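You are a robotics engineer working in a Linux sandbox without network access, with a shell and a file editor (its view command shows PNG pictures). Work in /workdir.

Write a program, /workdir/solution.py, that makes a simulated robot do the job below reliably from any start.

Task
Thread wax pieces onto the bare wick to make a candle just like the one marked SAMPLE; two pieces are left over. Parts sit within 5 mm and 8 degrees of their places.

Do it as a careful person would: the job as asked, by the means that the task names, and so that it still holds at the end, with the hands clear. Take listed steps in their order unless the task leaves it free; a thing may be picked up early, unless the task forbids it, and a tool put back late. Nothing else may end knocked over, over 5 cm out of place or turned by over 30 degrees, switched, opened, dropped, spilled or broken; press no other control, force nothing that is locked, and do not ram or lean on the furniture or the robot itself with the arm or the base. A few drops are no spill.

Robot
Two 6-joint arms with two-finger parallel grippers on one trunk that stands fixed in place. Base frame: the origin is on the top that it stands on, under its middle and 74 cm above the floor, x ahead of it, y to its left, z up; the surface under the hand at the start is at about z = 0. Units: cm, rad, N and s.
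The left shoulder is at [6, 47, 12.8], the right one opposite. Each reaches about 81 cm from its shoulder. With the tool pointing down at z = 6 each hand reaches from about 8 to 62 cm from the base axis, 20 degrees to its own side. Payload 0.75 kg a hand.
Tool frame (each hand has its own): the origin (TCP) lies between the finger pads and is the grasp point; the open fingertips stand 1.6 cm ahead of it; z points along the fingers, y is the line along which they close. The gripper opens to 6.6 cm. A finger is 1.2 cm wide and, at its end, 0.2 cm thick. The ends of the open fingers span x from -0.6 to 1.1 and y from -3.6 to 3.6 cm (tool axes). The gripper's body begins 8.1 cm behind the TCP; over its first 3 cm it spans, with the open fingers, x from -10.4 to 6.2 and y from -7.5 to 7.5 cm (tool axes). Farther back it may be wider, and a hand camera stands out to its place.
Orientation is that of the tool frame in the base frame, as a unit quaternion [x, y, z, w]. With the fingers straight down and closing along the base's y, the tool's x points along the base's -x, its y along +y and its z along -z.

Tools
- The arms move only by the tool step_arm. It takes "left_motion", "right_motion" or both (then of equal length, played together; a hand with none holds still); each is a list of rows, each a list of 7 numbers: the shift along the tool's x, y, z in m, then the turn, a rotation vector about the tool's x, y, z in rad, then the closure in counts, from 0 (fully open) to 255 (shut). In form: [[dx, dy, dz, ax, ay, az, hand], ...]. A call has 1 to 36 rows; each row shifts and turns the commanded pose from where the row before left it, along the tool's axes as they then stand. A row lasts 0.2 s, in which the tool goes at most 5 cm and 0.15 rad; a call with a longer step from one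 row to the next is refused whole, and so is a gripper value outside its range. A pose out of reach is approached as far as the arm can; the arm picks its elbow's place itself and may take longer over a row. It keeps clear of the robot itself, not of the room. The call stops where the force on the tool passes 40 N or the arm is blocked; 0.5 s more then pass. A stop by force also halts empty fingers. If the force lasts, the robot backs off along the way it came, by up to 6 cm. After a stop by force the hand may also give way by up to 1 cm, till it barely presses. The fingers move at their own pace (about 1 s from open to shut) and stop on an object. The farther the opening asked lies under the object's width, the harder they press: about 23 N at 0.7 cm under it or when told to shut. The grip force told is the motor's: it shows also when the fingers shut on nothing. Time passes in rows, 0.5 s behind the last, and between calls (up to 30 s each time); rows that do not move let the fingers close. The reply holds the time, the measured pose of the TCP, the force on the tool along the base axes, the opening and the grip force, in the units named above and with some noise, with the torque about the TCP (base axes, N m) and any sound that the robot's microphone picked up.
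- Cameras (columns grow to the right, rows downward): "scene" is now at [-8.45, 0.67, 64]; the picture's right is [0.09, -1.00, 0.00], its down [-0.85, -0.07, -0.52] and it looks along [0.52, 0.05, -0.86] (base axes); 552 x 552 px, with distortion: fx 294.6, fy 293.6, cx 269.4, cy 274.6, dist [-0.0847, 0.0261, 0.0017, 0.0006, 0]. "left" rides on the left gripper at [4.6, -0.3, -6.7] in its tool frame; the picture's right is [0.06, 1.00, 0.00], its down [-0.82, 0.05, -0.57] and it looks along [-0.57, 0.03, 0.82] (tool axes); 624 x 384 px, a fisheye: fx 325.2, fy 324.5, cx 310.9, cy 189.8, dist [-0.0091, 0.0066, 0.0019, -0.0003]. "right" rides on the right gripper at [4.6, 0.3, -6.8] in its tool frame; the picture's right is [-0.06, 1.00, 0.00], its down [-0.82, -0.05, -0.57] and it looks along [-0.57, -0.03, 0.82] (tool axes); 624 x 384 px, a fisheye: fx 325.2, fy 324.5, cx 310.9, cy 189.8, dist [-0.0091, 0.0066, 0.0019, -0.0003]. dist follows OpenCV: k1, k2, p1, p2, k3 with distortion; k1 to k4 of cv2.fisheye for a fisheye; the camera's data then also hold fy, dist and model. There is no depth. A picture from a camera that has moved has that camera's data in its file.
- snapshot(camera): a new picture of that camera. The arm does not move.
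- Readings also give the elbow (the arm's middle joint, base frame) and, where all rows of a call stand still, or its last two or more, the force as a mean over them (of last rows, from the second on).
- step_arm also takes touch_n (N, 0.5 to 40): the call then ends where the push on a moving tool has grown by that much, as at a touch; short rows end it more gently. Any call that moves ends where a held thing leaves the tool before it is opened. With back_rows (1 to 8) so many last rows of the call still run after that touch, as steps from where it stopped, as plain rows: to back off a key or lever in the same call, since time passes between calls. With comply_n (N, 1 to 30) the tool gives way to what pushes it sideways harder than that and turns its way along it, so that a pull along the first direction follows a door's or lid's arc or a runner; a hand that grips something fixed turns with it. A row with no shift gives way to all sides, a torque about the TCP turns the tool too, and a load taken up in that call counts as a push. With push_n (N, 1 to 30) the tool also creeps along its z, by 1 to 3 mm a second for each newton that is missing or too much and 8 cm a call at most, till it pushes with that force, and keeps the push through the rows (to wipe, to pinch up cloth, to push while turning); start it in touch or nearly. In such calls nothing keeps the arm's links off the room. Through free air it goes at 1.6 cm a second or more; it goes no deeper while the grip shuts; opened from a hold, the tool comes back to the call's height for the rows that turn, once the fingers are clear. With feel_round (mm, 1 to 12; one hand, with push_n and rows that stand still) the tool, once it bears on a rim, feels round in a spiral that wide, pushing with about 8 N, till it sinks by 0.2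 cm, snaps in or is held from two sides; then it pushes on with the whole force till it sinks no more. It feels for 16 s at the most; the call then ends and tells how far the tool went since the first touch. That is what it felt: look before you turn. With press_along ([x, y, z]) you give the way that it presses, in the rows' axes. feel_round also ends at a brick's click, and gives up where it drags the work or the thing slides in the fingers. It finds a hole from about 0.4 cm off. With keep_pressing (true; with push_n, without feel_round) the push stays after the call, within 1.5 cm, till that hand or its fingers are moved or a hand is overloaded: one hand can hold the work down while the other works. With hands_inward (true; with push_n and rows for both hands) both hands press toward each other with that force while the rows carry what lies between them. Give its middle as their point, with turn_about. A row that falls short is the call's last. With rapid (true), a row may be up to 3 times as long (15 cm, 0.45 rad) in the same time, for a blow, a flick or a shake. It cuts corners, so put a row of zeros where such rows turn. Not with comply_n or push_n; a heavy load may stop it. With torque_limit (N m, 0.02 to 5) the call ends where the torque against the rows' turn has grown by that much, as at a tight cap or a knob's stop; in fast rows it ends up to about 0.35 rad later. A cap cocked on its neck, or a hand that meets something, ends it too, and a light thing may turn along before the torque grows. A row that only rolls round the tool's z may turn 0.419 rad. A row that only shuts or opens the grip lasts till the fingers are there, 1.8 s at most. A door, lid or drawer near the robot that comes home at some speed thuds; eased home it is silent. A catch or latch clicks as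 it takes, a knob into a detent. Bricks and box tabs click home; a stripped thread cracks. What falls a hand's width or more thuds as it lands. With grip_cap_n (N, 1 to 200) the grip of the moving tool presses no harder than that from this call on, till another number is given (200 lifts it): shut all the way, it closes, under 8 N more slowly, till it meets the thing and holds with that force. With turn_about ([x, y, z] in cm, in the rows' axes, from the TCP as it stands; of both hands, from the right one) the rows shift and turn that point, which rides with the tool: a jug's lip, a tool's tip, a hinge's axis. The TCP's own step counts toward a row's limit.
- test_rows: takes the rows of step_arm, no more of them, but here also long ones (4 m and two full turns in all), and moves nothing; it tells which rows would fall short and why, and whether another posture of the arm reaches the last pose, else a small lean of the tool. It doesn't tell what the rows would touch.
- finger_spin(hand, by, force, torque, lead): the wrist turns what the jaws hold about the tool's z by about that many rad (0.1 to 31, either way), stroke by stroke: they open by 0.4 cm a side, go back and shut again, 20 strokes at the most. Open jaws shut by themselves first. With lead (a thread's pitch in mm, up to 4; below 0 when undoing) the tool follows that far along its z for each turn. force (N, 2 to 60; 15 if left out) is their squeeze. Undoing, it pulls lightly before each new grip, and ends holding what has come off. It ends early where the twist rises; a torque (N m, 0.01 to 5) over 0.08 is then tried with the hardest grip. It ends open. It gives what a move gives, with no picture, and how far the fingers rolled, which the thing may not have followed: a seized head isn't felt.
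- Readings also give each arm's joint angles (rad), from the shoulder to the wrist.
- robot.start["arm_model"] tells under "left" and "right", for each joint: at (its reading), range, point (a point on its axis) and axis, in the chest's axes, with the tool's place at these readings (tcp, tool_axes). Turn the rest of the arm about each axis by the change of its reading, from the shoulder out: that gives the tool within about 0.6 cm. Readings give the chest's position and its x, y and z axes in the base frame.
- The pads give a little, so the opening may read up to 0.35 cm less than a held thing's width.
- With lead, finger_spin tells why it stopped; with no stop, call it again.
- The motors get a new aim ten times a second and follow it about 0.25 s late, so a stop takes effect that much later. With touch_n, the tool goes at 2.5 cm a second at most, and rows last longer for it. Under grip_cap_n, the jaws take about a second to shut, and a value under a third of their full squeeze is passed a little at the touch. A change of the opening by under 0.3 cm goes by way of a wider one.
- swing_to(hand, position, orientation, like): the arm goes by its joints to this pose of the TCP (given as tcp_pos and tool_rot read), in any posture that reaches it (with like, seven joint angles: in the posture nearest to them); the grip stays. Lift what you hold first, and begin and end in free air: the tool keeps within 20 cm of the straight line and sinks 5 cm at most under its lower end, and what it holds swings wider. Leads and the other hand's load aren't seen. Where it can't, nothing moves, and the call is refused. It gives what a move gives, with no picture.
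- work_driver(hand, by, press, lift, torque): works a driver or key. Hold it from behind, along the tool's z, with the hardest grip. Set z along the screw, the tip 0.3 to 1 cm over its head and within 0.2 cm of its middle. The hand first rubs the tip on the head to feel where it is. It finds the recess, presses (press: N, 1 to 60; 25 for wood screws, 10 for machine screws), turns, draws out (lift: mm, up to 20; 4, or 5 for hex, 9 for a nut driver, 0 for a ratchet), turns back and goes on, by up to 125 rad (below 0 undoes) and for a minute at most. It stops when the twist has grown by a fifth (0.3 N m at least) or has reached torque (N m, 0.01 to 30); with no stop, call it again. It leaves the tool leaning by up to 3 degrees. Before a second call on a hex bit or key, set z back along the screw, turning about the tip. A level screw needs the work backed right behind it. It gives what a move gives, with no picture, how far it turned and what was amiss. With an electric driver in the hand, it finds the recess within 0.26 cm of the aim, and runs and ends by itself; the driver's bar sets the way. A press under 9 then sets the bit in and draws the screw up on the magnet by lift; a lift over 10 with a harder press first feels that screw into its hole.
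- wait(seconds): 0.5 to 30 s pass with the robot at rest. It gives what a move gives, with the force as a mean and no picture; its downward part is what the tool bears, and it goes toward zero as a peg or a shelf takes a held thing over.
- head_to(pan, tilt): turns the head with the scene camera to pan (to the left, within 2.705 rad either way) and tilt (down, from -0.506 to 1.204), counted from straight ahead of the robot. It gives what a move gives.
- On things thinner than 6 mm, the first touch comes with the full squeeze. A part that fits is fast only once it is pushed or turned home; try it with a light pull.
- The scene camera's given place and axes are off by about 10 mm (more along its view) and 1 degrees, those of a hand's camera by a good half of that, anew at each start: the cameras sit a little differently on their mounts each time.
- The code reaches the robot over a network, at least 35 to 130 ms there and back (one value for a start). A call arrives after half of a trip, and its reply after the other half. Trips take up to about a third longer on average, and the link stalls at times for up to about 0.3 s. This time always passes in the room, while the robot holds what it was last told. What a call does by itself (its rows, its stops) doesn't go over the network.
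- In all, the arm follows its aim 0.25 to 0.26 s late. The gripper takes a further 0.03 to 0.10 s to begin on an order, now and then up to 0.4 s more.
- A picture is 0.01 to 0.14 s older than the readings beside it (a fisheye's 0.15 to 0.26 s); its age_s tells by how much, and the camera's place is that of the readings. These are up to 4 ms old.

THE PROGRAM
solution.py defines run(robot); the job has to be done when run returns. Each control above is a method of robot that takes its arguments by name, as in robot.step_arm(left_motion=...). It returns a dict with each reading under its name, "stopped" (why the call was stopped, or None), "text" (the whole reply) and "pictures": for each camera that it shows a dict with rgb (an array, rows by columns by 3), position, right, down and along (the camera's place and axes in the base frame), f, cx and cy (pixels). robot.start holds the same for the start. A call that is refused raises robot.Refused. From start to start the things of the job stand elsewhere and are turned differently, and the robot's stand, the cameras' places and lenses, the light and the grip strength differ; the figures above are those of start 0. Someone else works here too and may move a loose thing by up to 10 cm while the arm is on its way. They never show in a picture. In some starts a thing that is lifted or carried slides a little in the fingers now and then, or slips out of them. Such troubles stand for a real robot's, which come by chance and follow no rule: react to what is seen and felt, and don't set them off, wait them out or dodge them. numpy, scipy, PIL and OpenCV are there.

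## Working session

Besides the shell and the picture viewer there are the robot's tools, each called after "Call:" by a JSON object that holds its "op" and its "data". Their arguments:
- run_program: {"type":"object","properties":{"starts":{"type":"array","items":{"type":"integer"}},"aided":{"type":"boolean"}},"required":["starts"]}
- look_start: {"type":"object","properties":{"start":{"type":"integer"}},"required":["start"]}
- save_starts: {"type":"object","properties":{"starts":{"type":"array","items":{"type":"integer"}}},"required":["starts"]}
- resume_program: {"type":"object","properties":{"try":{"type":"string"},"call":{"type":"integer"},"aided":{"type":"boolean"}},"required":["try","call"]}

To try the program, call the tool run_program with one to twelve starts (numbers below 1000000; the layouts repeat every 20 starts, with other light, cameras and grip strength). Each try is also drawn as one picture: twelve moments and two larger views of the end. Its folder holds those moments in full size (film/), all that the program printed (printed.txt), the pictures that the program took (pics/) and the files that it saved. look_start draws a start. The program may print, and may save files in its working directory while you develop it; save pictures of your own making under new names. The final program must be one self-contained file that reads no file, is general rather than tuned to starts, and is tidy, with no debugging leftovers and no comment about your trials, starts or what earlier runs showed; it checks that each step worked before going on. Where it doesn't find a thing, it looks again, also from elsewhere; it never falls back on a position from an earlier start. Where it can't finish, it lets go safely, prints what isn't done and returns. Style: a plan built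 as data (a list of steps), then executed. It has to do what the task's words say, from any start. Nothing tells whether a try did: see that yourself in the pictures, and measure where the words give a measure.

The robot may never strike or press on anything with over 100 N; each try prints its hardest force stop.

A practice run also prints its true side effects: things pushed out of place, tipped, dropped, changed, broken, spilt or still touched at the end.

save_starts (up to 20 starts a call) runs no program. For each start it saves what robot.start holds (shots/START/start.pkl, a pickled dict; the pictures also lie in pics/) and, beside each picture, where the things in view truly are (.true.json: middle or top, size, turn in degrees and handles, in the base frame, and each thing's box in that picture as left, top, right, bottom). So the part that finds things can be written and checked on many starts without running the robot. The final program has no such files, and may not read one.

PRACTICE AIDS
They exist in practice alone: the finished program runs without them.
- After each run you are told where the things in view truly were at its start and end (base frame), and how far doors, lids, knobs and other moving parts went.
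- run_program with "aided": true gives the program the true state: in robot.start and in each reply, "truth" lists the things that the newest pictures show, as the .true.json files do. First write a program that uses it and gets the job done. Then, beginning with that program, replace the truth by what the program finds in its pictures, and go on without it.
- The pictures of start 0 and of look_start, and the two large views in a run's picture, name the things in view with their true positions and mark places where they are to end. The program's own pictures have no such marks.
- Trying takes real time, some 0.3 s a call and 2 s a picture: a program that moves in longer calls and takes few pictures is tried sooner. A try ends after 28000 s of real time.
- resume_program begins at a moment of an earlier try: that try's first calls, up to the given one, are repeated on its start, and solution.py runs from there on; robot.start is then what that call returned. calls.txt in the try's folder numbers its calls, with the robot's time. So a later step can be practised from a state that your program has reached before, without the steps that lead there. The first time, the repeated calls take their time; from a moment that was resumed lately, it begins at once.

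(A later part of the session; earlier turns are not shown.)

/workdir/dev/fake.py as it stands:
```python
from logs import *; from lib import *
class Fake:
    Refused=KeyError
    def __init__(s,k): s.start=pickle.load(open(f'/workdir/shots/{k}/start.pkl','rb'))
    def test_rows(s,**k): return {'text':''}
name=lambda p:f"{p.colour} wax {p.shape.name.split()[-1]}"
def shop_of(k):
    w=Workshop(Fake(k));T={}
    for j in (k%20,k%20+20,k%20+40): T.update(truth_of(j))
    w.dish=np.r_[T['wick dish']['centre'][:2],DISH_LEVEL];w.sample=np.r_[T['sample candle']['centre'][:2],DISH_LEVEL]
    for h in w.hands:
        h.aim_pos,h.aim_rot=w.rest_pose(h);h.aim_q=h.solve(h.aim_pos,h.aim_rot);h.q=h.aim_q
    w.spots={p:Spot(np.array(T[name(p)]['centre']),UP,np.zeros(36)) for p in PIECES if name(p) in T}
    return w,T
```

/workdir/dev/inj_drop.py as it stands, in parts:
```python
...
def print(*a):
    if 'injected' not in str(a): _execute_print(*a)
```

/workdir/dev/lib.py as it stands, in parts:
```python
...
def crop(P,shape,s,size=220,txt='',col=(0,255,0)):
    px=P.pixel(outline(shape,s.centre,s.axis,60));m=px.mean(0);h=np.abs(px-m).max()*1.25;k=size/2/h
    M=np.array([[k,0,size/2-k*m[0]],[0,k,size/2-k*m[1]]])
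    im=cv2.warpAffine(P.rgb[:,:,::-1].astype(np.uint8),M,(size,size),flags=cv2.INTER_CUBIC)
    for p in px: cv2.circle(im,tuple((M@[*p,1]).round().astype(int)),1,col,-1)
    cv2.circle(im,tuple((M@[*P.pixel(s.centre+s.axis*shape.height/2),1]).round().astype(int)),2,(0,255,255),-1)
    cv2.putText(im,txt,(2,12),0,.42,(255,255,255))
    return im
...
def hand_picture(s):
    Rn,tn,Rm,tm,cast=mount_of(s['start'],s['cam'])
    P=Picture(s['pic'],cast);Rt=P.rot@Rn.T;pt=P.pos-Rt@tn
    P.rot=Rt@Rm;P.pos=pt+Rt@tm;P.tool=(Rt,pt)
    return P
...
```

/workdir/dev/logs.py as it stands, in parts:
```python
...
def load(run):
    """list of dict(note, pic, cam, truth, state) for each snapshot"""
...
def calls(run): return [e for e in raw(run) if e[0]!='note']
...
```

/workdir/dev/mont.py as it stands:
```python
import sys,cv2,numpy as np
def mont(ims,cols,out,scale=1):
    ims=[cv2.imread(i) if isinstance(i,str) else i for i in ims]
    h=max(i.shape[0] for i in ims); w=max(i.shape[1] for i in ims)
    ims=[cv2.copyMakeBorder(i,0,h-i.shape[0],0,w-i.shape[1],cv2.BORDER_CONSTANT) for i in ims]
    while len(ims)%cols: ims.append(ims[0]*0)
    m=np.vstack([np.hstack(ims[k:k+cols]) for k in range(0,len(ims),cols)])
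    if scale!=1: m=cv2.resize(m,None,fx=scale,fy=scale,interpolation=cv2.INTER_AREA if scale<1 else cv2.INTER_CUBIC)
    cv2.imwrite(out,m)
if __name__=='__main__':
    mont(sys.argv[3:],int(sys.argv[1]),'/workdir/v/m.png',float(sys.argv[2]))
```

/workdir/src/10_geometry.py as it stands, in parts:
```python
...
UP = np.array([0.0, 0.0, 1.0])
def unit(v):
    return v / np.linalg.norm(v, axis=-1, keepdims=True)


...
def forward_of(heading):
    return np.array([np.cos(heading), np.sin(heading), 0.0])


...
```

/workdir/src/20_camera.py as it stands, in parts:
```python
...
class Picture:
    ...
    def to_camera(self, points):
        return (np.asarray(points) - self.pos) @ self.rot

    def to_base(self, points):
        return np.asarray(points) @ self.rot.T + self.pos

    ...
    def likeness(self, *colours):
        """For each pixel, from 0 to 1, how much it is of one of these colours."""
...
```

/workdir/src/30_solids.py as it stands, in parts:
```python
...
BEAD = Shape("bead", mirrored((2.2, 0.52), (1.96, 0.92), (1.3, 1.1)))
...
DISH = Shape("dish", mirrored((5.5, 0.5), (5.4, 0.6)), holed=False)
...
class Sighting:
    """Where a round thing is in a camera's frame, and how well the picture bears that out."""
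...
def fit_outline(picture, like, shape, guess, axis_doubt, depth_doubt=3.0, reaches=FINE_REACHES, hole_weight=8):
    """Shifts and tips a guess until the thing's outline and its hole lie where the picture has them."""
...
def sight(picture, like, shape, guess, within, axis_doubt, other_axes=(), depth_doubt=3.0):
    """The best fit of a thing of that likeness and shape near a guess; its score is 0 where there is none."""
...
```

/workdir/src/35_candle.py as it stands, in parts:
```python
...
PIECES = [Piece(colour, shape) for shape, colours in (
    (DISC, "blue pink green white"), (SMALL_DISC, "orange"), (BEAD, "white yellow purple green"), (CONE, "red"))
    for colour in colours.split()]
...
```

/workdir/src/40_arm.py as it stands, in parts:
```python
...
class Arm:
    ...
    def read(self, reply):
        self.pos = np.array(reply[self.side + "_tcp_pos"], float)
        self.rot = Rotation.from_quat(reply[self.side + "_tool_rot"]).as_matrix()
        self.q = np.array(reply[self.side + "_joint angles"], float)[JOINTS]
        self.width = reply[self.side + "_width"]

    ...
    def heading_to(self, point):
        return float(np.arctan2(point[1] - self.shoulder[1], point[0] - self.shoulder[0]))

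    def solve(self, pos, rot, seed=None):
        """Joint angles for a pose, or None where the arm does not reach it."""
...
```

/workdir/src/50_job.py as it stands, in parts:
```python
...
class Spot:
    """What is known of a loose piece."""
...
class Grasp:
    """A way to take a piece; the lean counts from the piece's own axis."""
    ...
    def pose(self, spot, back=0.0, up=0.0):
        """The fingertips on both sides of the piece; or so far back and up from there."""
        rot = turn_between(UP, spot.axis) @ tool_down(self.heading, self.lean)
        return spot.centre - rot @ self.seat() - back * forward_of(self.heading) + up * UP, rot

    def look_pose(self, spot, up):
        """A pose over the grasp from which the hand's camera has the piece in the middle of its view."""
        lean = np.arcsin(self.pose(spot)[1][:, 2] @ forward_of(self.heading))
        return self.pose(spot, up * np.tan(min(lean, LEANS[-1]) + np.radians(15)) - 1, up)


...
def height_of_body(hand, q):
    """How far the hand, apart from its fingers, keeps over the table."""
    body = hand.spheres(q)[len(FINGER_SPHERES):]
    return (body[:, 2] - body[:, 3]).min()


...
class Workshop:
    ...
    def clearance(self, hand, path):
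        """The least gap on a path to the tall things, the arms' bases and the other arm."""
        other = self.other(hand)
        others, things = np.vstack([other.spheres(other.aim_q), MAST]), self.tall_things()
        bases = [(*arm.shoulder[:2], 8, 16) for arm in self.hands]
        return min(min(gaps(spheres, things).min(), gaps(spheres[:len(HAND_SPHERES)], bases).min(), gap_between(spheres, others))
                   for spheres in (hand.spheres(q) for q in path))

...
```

View /workdir/v/m.png

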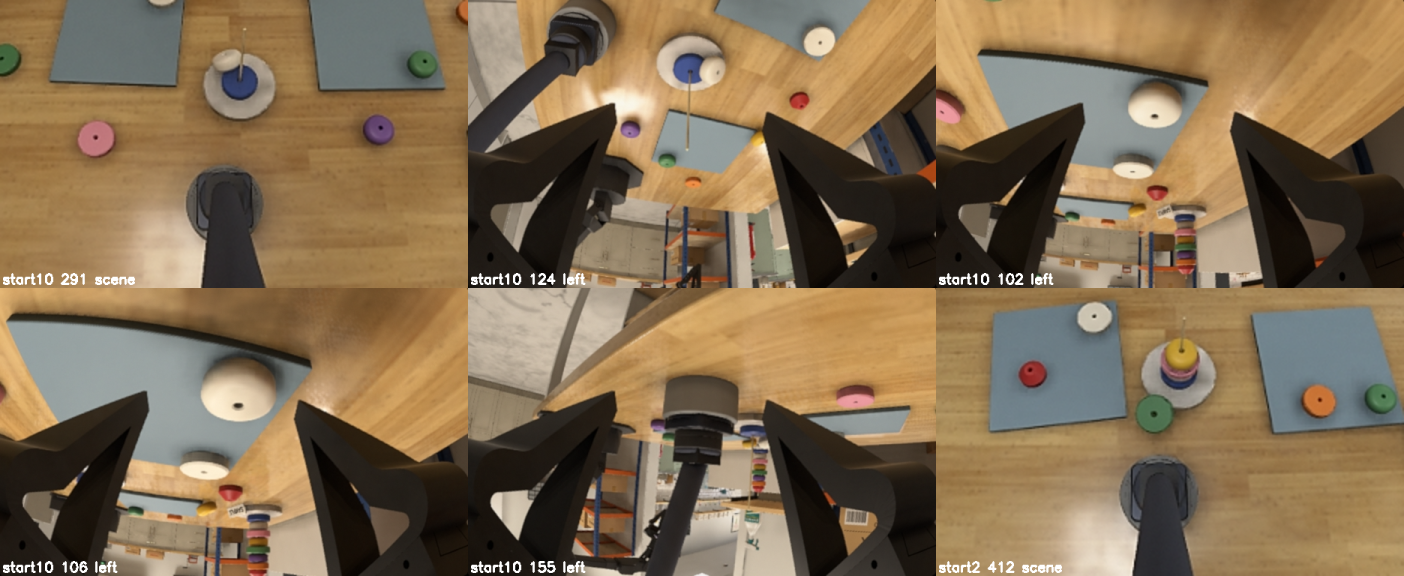

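```bash
cd /workdir/dev; sed -n '/INJECT drop green/,$p' ../runs/023_start2/notes.txt | grep -v "travel\|== \|pin\|plate\|top" | sed "s/survey.*\('green disc[^']*'\).*/survey \1/" | head -12 | cut -c1-110; python3 - <<'E'
from logs import *
C=calls('023_start2')
T=[c for c in C if c[0]=='test_rows'][-12:]
for c in T[:3]: print(c[2]['text'][:330])
E
cat > t53.py <<'E'
from fake import *
w,T=shop_of(2);p=PIECES[2];w.layers=[PIECES[0],PIECES[5],PIECES[1],PIECES[6]]
for q in w.layers: w.spots.pop(q)
for c in ([11.6,0.5,1.2],[12.0,0.3,1.2]):
  w.spots[p]=spot=Spot(np.array(c),UP,np.zeros(36))
  for h in w.hands:
    for lean in np.radians([28,46,55,62]):
        row=[]
        for sw in range(-60,61,10):
            g=Grasp(p,h,h.heading_to(spot.centre)+np.radians(sw),lean)
            Q=[h.solve(*pose) for pose in (g.pose(spot),g.look_pose(spot,4),g.look_pose(spot,8),g.pose(spot,0,20))]
            row.append('  -  ' if any(q is None for q in Q) else '%5.1f'%w.clearance(h,Q))
        print(h.side,int(np.degrees(lean)),' '.join(row),'body %.1f'%height_of_body(h,h.solve(*Grasp(p,h,h.heading_to(spot.centre),lean).pose(spot))))
E
python3 t53.py | head -8
```

```text
 335 INJECT drop green disc 26 28 [17.86 -2.61 24.5 ]
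 335 TROUBLE carry injected
 340 dishes [ 43.32 -21.24   1.25] [16.71 -3.21  1.25]
 340 survey 'green disc [11.  0.]'
 350   grasp choice left cost 21.98 swing -15.00 lean 37.00
 353   piece 1.00 0.94 1.00 [12.08  0.38  1.85] [-0.32  0.18  0.93]
 353   grasp choice left cost inf swing -150.00 lean 28.00
 353   grasp choice left cost inf swing -150.00 lean 37.00
 353   grasp choice left cost inf swing -150.00 lean 46.00
 353   grasp choice left cost inf swing -150.00 lean 47.85
 353   grasp choice left cost inf swing -150.00 lean 56.85
 353   grasp choice left cost inf swing -150.00 lean 65.85
every row is in reach
every row is in reach
left hand would fall short: row 8 (row 8: the arm would meet the robot's body; short by 0.6 cm and 0.0 rad; no clear posture reaches the last pose from here; it does with the tool turned by [0.07, 0.209, -0.14] rad about the base axes)
left 28  -2.6  -1.8  -1.4  -0.9  -0.2   0.5   0.4  -0.6  -1.5  -2.1  -2.2  -3.2  -4.6 body 5.9Traceback (most recent call last):
  File "/workdir/dev/t53.py", line 13, in <module>
    print(h.side,int(np.degrees(lean)),' '.join(row),'body %.1f'%height_of_body(h,h.solve(*Grasp(p,h,h.heading_to(spot.centre),lean).pose(spot))))
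                                                                 ~~~~~~~~~~~~~~^^^^^^^^^^^^^^^^^^^^^^^^^^^^^^^^^^^^^^^^^^^^^^^^^^^^^^^^^^^^^^^^^^
  File "/workdir/src/50_job.py", line 83, in height_of_body
    body = hand.spheres(q)[len(FINGER_SPHERES):]
           ~~~~~~~~~~~~^^^
  File "/workdir/src/40_arm.py", line 101, in spheres
    tcp, rot, points, _ = self.forward(q)
                          ~~~~~~~~~~~~^^^
  File "/workdir/src/40_arm.py", line 67, in forward
    for point, axis, angle in zip(self.points, self.axes, q - self.at):
                                                          ~~^~~~~~~~~
TypeError: unsupported operand type(s) for -: 'NoneType' and 'float'
```

```bash
cd /workdir/dev; cat > t54.py <<'E'
from logs import *; from lib import *
import time
def search(P,piece,foot):
    like=P.likeness(piece.colour);up=UP@P.rot;best=None
    fits=[]
    for a in np.radians(np.arange(0,360,20)):
        way=forward_of(a)
        for r,z,tilt in ((3.4,2.3,0.6),(4.9,1.7,0.0)):
            g=Sighting(P.to_camera(foot+r*way+z*UP),unit(UP+tilt*way)@P.rot)
            f=fit_outline(P,like,piece.shape,g,0.3,1.0,(7,5,3,2,2));fits.append(f)
    return sorted(fits,key=lambda f:-f.support*f.fill*(0.3+0.7*f.hole))
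import re
vec=lambda t:[np.array(v.split(),float) for v in re.findall(r'\[([^\]]*)\]',t)]
ims=[]
for run,lo in (('023_start10',117),('023_start5',0),('023_start14',0),('023_start19',0)):
    L=load(run);log=open(f'/workdir/runs/{run}/notes.txt').read()
    lo=int(re.search(r'(\d+) INJECT drop white',log).group(1));dish=vec([l for l in log.split('\n') if ' dishes ' in l][1])[1]
    for s in [s for s in L if s['call']>lo and any(t.startswith('top') for t in s['after'])][:4]:
        P=hand_picture(s);d=sight(P,P.likeness('white','blue'),DISH,Sighting(P.to_camera(dish),UP@P.rot),4,0.05);foot=P.to_base(d.centre)
        t=time.time();F=search(P,PIECES[5],foot);f=F[0]
        print(run,s['call'],round(f.support,2),round(f.fill,2),round(f.hole,2),P.to_base(f.centre)-foot,P.rot@f.axis,'%.1fs'%(time.time()-t))
        if len(ims)<8: ims.append(crop(P,BEAD,f))
mont(ims,8,'/workdir/v/m.png',0.8)
E
python3 t54.py
```

```text
023_start10 124 0.84 0.96 0.54 [2.93 2.06 2.82] [0.69 0.28 0.67] 0.6s
023_start10 126 0.77 0.96 1.0 [3.1  2.23 3.05] [0.68 0.29 0.67] 0.6s
023_start10 129 0.91 0.96 0.0 [2.89 1.96 2.77] [0.58 0.29 0.76] 0.6s
023_start10 131 0.83 0.96 0.0 [2.93 1.95 2.7 ] [0.58 0.28 0.76] 0.6s
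023_start5 135 0.34 0.84 0.0 [-2.3   4.6   2.36] [ 0.12 -0.28  0.95] 0.6s
023_start5 137 0.2 0.69 0.64 [-1.    4.93  3.61] [-0.04 -0.13  0.99] 0.6s
023_start5 140 0.34 0.81 0.0 [ 1.01 -4.43  0.68] [-0.01  0.09  1.  ] 0.6s
023_start5 142 0.35 0.82 0.0 [-0.9  -4.49  0.9 ] [0.03 0.08 1.  ] 0.6s
023_start14 116 0.53 0.65 0.0 [-0.55 -3.49  1.2 ] [-0.02 -0.82  0.56] 0.6s
023_start14 118 0.39 0.71 0.0 [2.96 1.37 2.67] [0.72 0.04 0.69] 0.6s
023_start14 121 0.5 0.6 0.0 [2.89 0.94 1.66] [0.63 0.3  0.72] 0.6s
023_start14 123 0.36 0.7 0.0 [-1.85  2.29  2.47] [-0.23  0.64  0.73] 0.6s
023_start19 125 0.36 0.76 0.0 [2.71 1.59 2.84] [0.7  0.07 0.71] 0.6s
023_start19 127 0.38 0.82 0.0 [3.03 1.69 2.81] [0.77 0.11 0.63] 0.6s
023_start19 130 0.17 0.8 0.81 [-4.05  3.23  1.02] [ 0.03 -0.06  1.  ] 0.6s
023_start19 132 0.16 0.78 1.0 [-4.59  1.85  2.49] [-0.09  0.09  0.99] 0.6s
```

View /workdir/v/m.png

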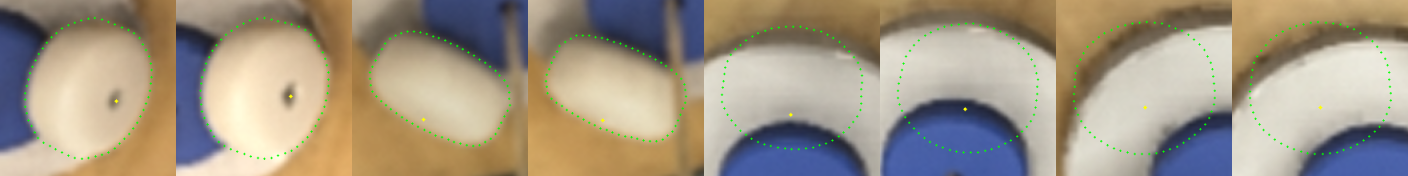

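```bash
cd /workdir; ls; wc -l src/*.py; cat dev/build.sh; cat src/10_geometry.py src/20_camera.py
```

```text
dev
pics
runs
shots
solution.py
solution_021.py
src
src_old1
src_old2
src_old3
src_old4
start0
v
   58 src/10_geometry.py
  122 src/20_camera.py
  269 src/30_solids.py
  249 src/35_candle.py
  263 src/40_arm.py
  741 src/50_job.py
   80 src/60_plan.py
 1782 total
#!/bin/bash
# build.sh [extra run file]: development build with the recorder
cd /workdir
cat src/*.py $1 dev/rec.py > solution.py && python3 -c "import ast;ast.parse(open('solution.py').read())"
from collections import Counter
from dataclasses import dataclass, field, replace
from itertools import islice, permutations, product

import cv2
import numpy as np
from scipy import ndimage
from scipy.spatial.transform import Rotation

UP = np.array([0.0, 0.0, 1.0])


def unit(v):
    return v / np.linalg.norm(v, axis=-1, keepdims=True)


def turn(rotvec):
    """The rotation matrix of a rotation vector."""
    return cv2.Rodrigues(np.asarray(rotvec, float))[0]


def rotvec_of(matrix):
    """The rotation vector of a rotation matrix."""
    skew = np.array([matrix[2, 1] - matrix[1, 2], matrix[0, 2] - matrix[2, 0], matrix[1, 0] - matrix[0, 1]]) / 2
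    if np.trace(matrix) > 2.99:
        return skew
    return cv2.Rodrigues(matrix)[0].ravel()


def turn_between(a, b):
    """The shortest rotation that takes direction a to direction b."""
    axis = np.cross(a, b)
    size = np.linalg.norm(axis)
    return turn(axis / max(size, 1e-12) * np.arctan2(size, a @ b))


def degrees_between(a, b):
    return float(np.degrees(np.arccos(np.clip(unit(a) @ unit(b), -1, 1))))


def orthonormal(columns):
    u, _, vt = np.linalg.svd(np.array(columns, float).T)
    return u @ vt


def frame_along(axis):
    """A rotation whose z is the given axis."""
    x = unit(np.cross(np.eye(3)[np.argmin(np.abs(axis))], axis))
    return np.column_stack([x, np.cross(axis, x), axis])


def forward_of(heading):
    return np.array([np.cos(heading), np.sin(heading), 0.0])


def tool_down(heading, lean):
    """The tool pointing down, its fingers leaning forward toward the heading."""
    return turn(UP * heading) @ np.diag([-1.0, 1.0, -1.0]) @ turn([0, -lean, 0])


# ------------------------------------------------------------------ pictures

# For each colour, in log-chroma round white: the track it takes from gleam to shade,
# how far it strays from that, and the least brightness at which it can be told.
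COLOURS = {
    "white": ([(0.0, 0.0), (0.06, -0.07), (0.13, -0.16)], 0.08, 52),
    "red": ([(0.85, 0.02), (1.4, -0.05), (1.1, -0.45)], 0.24, 26),
    "pink": ([(0.37, 0.15), (0.52, 0.12), (0.53, -0.15)], 0.15, 40),
    "purple": ([(0.17, 0.37), (0.28, 0.6), (0.38, 0.3)], 0.17, 26),
    "blue": ([(-0.35, 0.7), (-0.12, 0.45), (0.02, 0.32)], 0.16, 22),
    "green": ([(-0.27, -0.22), (-0.45, -0.38), (-0.15, -0.66)], 0.19, 22),
    "yellow": ([(0.1, -0.68), (0.2, -1.05), (0.33, -1.45)], 0.13, 55),
    "orange": ([(0.44, -0.33), (0.53, -0.75), (0.72, -1.15)], 0.14, 60),
    "board": ([(-0.2, 0.17), (-0.16, 0.12), (-0.11, 0.06)], 0.08, 45),
}
WOOD_CHROMA = np.array([0.2, -0.38])
CLIPPED = 245    # a channel over this may truly be brighter, so it tells no tint


def soft(x):
    """A ramp from 0 at x = -1 to 1 at x = 1."""
    return np.clip(0.5 + 0.5 * x, 0, 1)


def log_chroma(rgb):
    logs = np.log(rgb + 5.0)
    return np.stack([logs[..., 0] - logs[..., 1], logs[..., 2] - logs[..., 1]], axis=-1)


class Picture:
    """A picture with its lens, and its colours freed of the camera's cast."""

    def __init__(self, data, cast=None):
        self.rgb = data["rgb"].astype(np.float32)
        self.pos = np.array(data["position"], float)
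        self.rot = orthonormal([data["right"], data["down"], data["along"]])
        self.focal = np.array([data["f"], data.get("fy", data["f"])])
        self.centre = np.array([data["cx"], data["cy"]])
        self.dist = np.r_[data.get("dist", []), np.zeros(5)]
        self.fisheye = data.get("model") == "fisheye"
        smooth = cv2.GaussianBlur(self.rgb, (0, 0), 0.8)
        self.cast = self.table_cast(smooth) if cast is None else cast
        self.chroma = log_chroma(smooth) - np.float32(self.cast)
        red, blue = self.chroma[..., 0], self.chroma[..., 1]
        red[(smooth[..., 0] > CLIPPED) & (red < 0)] = 0
        blue[(smooth[..., 1] > CLIPPED) & (blue > 0)] = 0
        self.light = smooth.max(axis=2)
        self.root = np.sqrt(self.rgb + 4)
        self.known = {}

    def table_cast(self, smooth):
        """The chroma of white, judged from the wooden top that fills most of the view."""
        grid = np.mgrid[2:56:0.7, -40:40:0.7, 0:1].reshape(3, -1).T
        local = self.to_camera(grid)
        at = self.pixel(local[local[:, 2] > 0.4 * np.linalg.norm(local, axis=1)])
        colours = self.sample(smooth, at[self.shows(at)])
        chroma = log_chroma(colours[colours.max(axis=1) > 90])
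        warm = chroma[chroma[:, 0] - chroma[:, 1] > 0.35]
        return np.median(warm, axis=0) - WOOD_CHROMA if len(warm) > 20 else np.array([0.08, -0.1])

    def to_camera(self, points):
        return (np.asarray(points) - self.pos) @ self.rot

    def to_base(self, points):
        return np.asarray(points) @ self.rot.T + self.pos

    def pixel(self, points):
        """Where points, given in the camera's frame, show in the picture."""
        k = self.dist
        if self.fisheye:
            off = np.hypot(points[..., 0], points[..., 1]) + 1e-12
            angle = np.arctan2(off, points[..., 2])
            bent = angle * np.polyval([k[3], k[2], k[1], k[0], 1], angle ** 2)
            return points[..., :2] * (bent / off)[..., None] * self.focal + self.centre
        x, y = points[..., 0] / points[..., 2], points[..., 1] / points[..., 2]
        r2 = x * x + y * y
        gain = np.polyval([k[4], k[1], k[0], 1], r2)
        return np.stack([x * gain + 2 * k[2] * x * y + k[3] * (r2 + 2 * x * x),
                         y * gain + k[2] * (r2 + 2 * y * y) + 2 * k[3] * x * y], axis=-1) * self.focal + self.centre

    def ray(self, pixel):
        """The direction, in the camera's frame, that a pixel looks along."""
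        flat = (np.asarray(pixel, float) - self.centre) / self.focal
        for _ in range(10):
            depth = np.ones(flat.shape[:-1] + (1,))
            if self.fisheye:
                angle = np.linalg.norm(flat, axis=-1, keepdims=True) + 1e-9
                depth = angle / np.tan(angle)
            ray = unit(np.concatenate([flat, depth], axis=-1))
            flat = flat + (pixel - self.pixel(ray)) / self.focal
        return ray

    def on_level(self, pixel, height):
        """The point of the base frame at that height which a pixel shows."""
        ray = self.ray(pixel) @ self.rot.T
        return self.pos + ray * (height - self.pos[2]) / ray[..., 2:]

    def shows(self, pixel, margin=1):
        rows, columns = self.rgb.shape[:2]
        x, y = pixel[..., 0], pixel[..., 1]
        return (x >= margin) & (y >= margin) & (x <= columns - 1 - margin) & (y <= rows - 1 - margin)

    @staticmethod
    def sample(image, pixel):
        """The image between its pixels."""
        if image.ndim == 3:
            return np.stack([Picture.sample(image[..., k], pixel) for k in range(image.shape[2])], axis=-1)
        return ndimage.map_coordinates(image, [pixel[..., 1], pixel[..., 0]], order=1, mode="nearest")

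    def likeness(self, *colours):
        """For each pixel, from 0 to 1, how much it is of one of these colours."""
        for colour in set(colours) - set(self.known):
            track, stray, least = COLOURS[colour]
            off = np.inf
            for start, end in zip(np.float32(track), np.float32(track[1:])):
                way, rest = end - start, self.chroma - start
                part = np.clip(rest @ way / (way @ way), 0, 1)
                off = np.minimum(off, np.hypot(rest[..., 0] - part * way[0], rest[..., 1] - part * way[1]))
            self.known[colour] = soft((stray - off) / (0.4 * stray)) * soft((self.light - least) / (0.25 * least))
        return np.max([self.known[colour] for colour in colours], axis=0)
```

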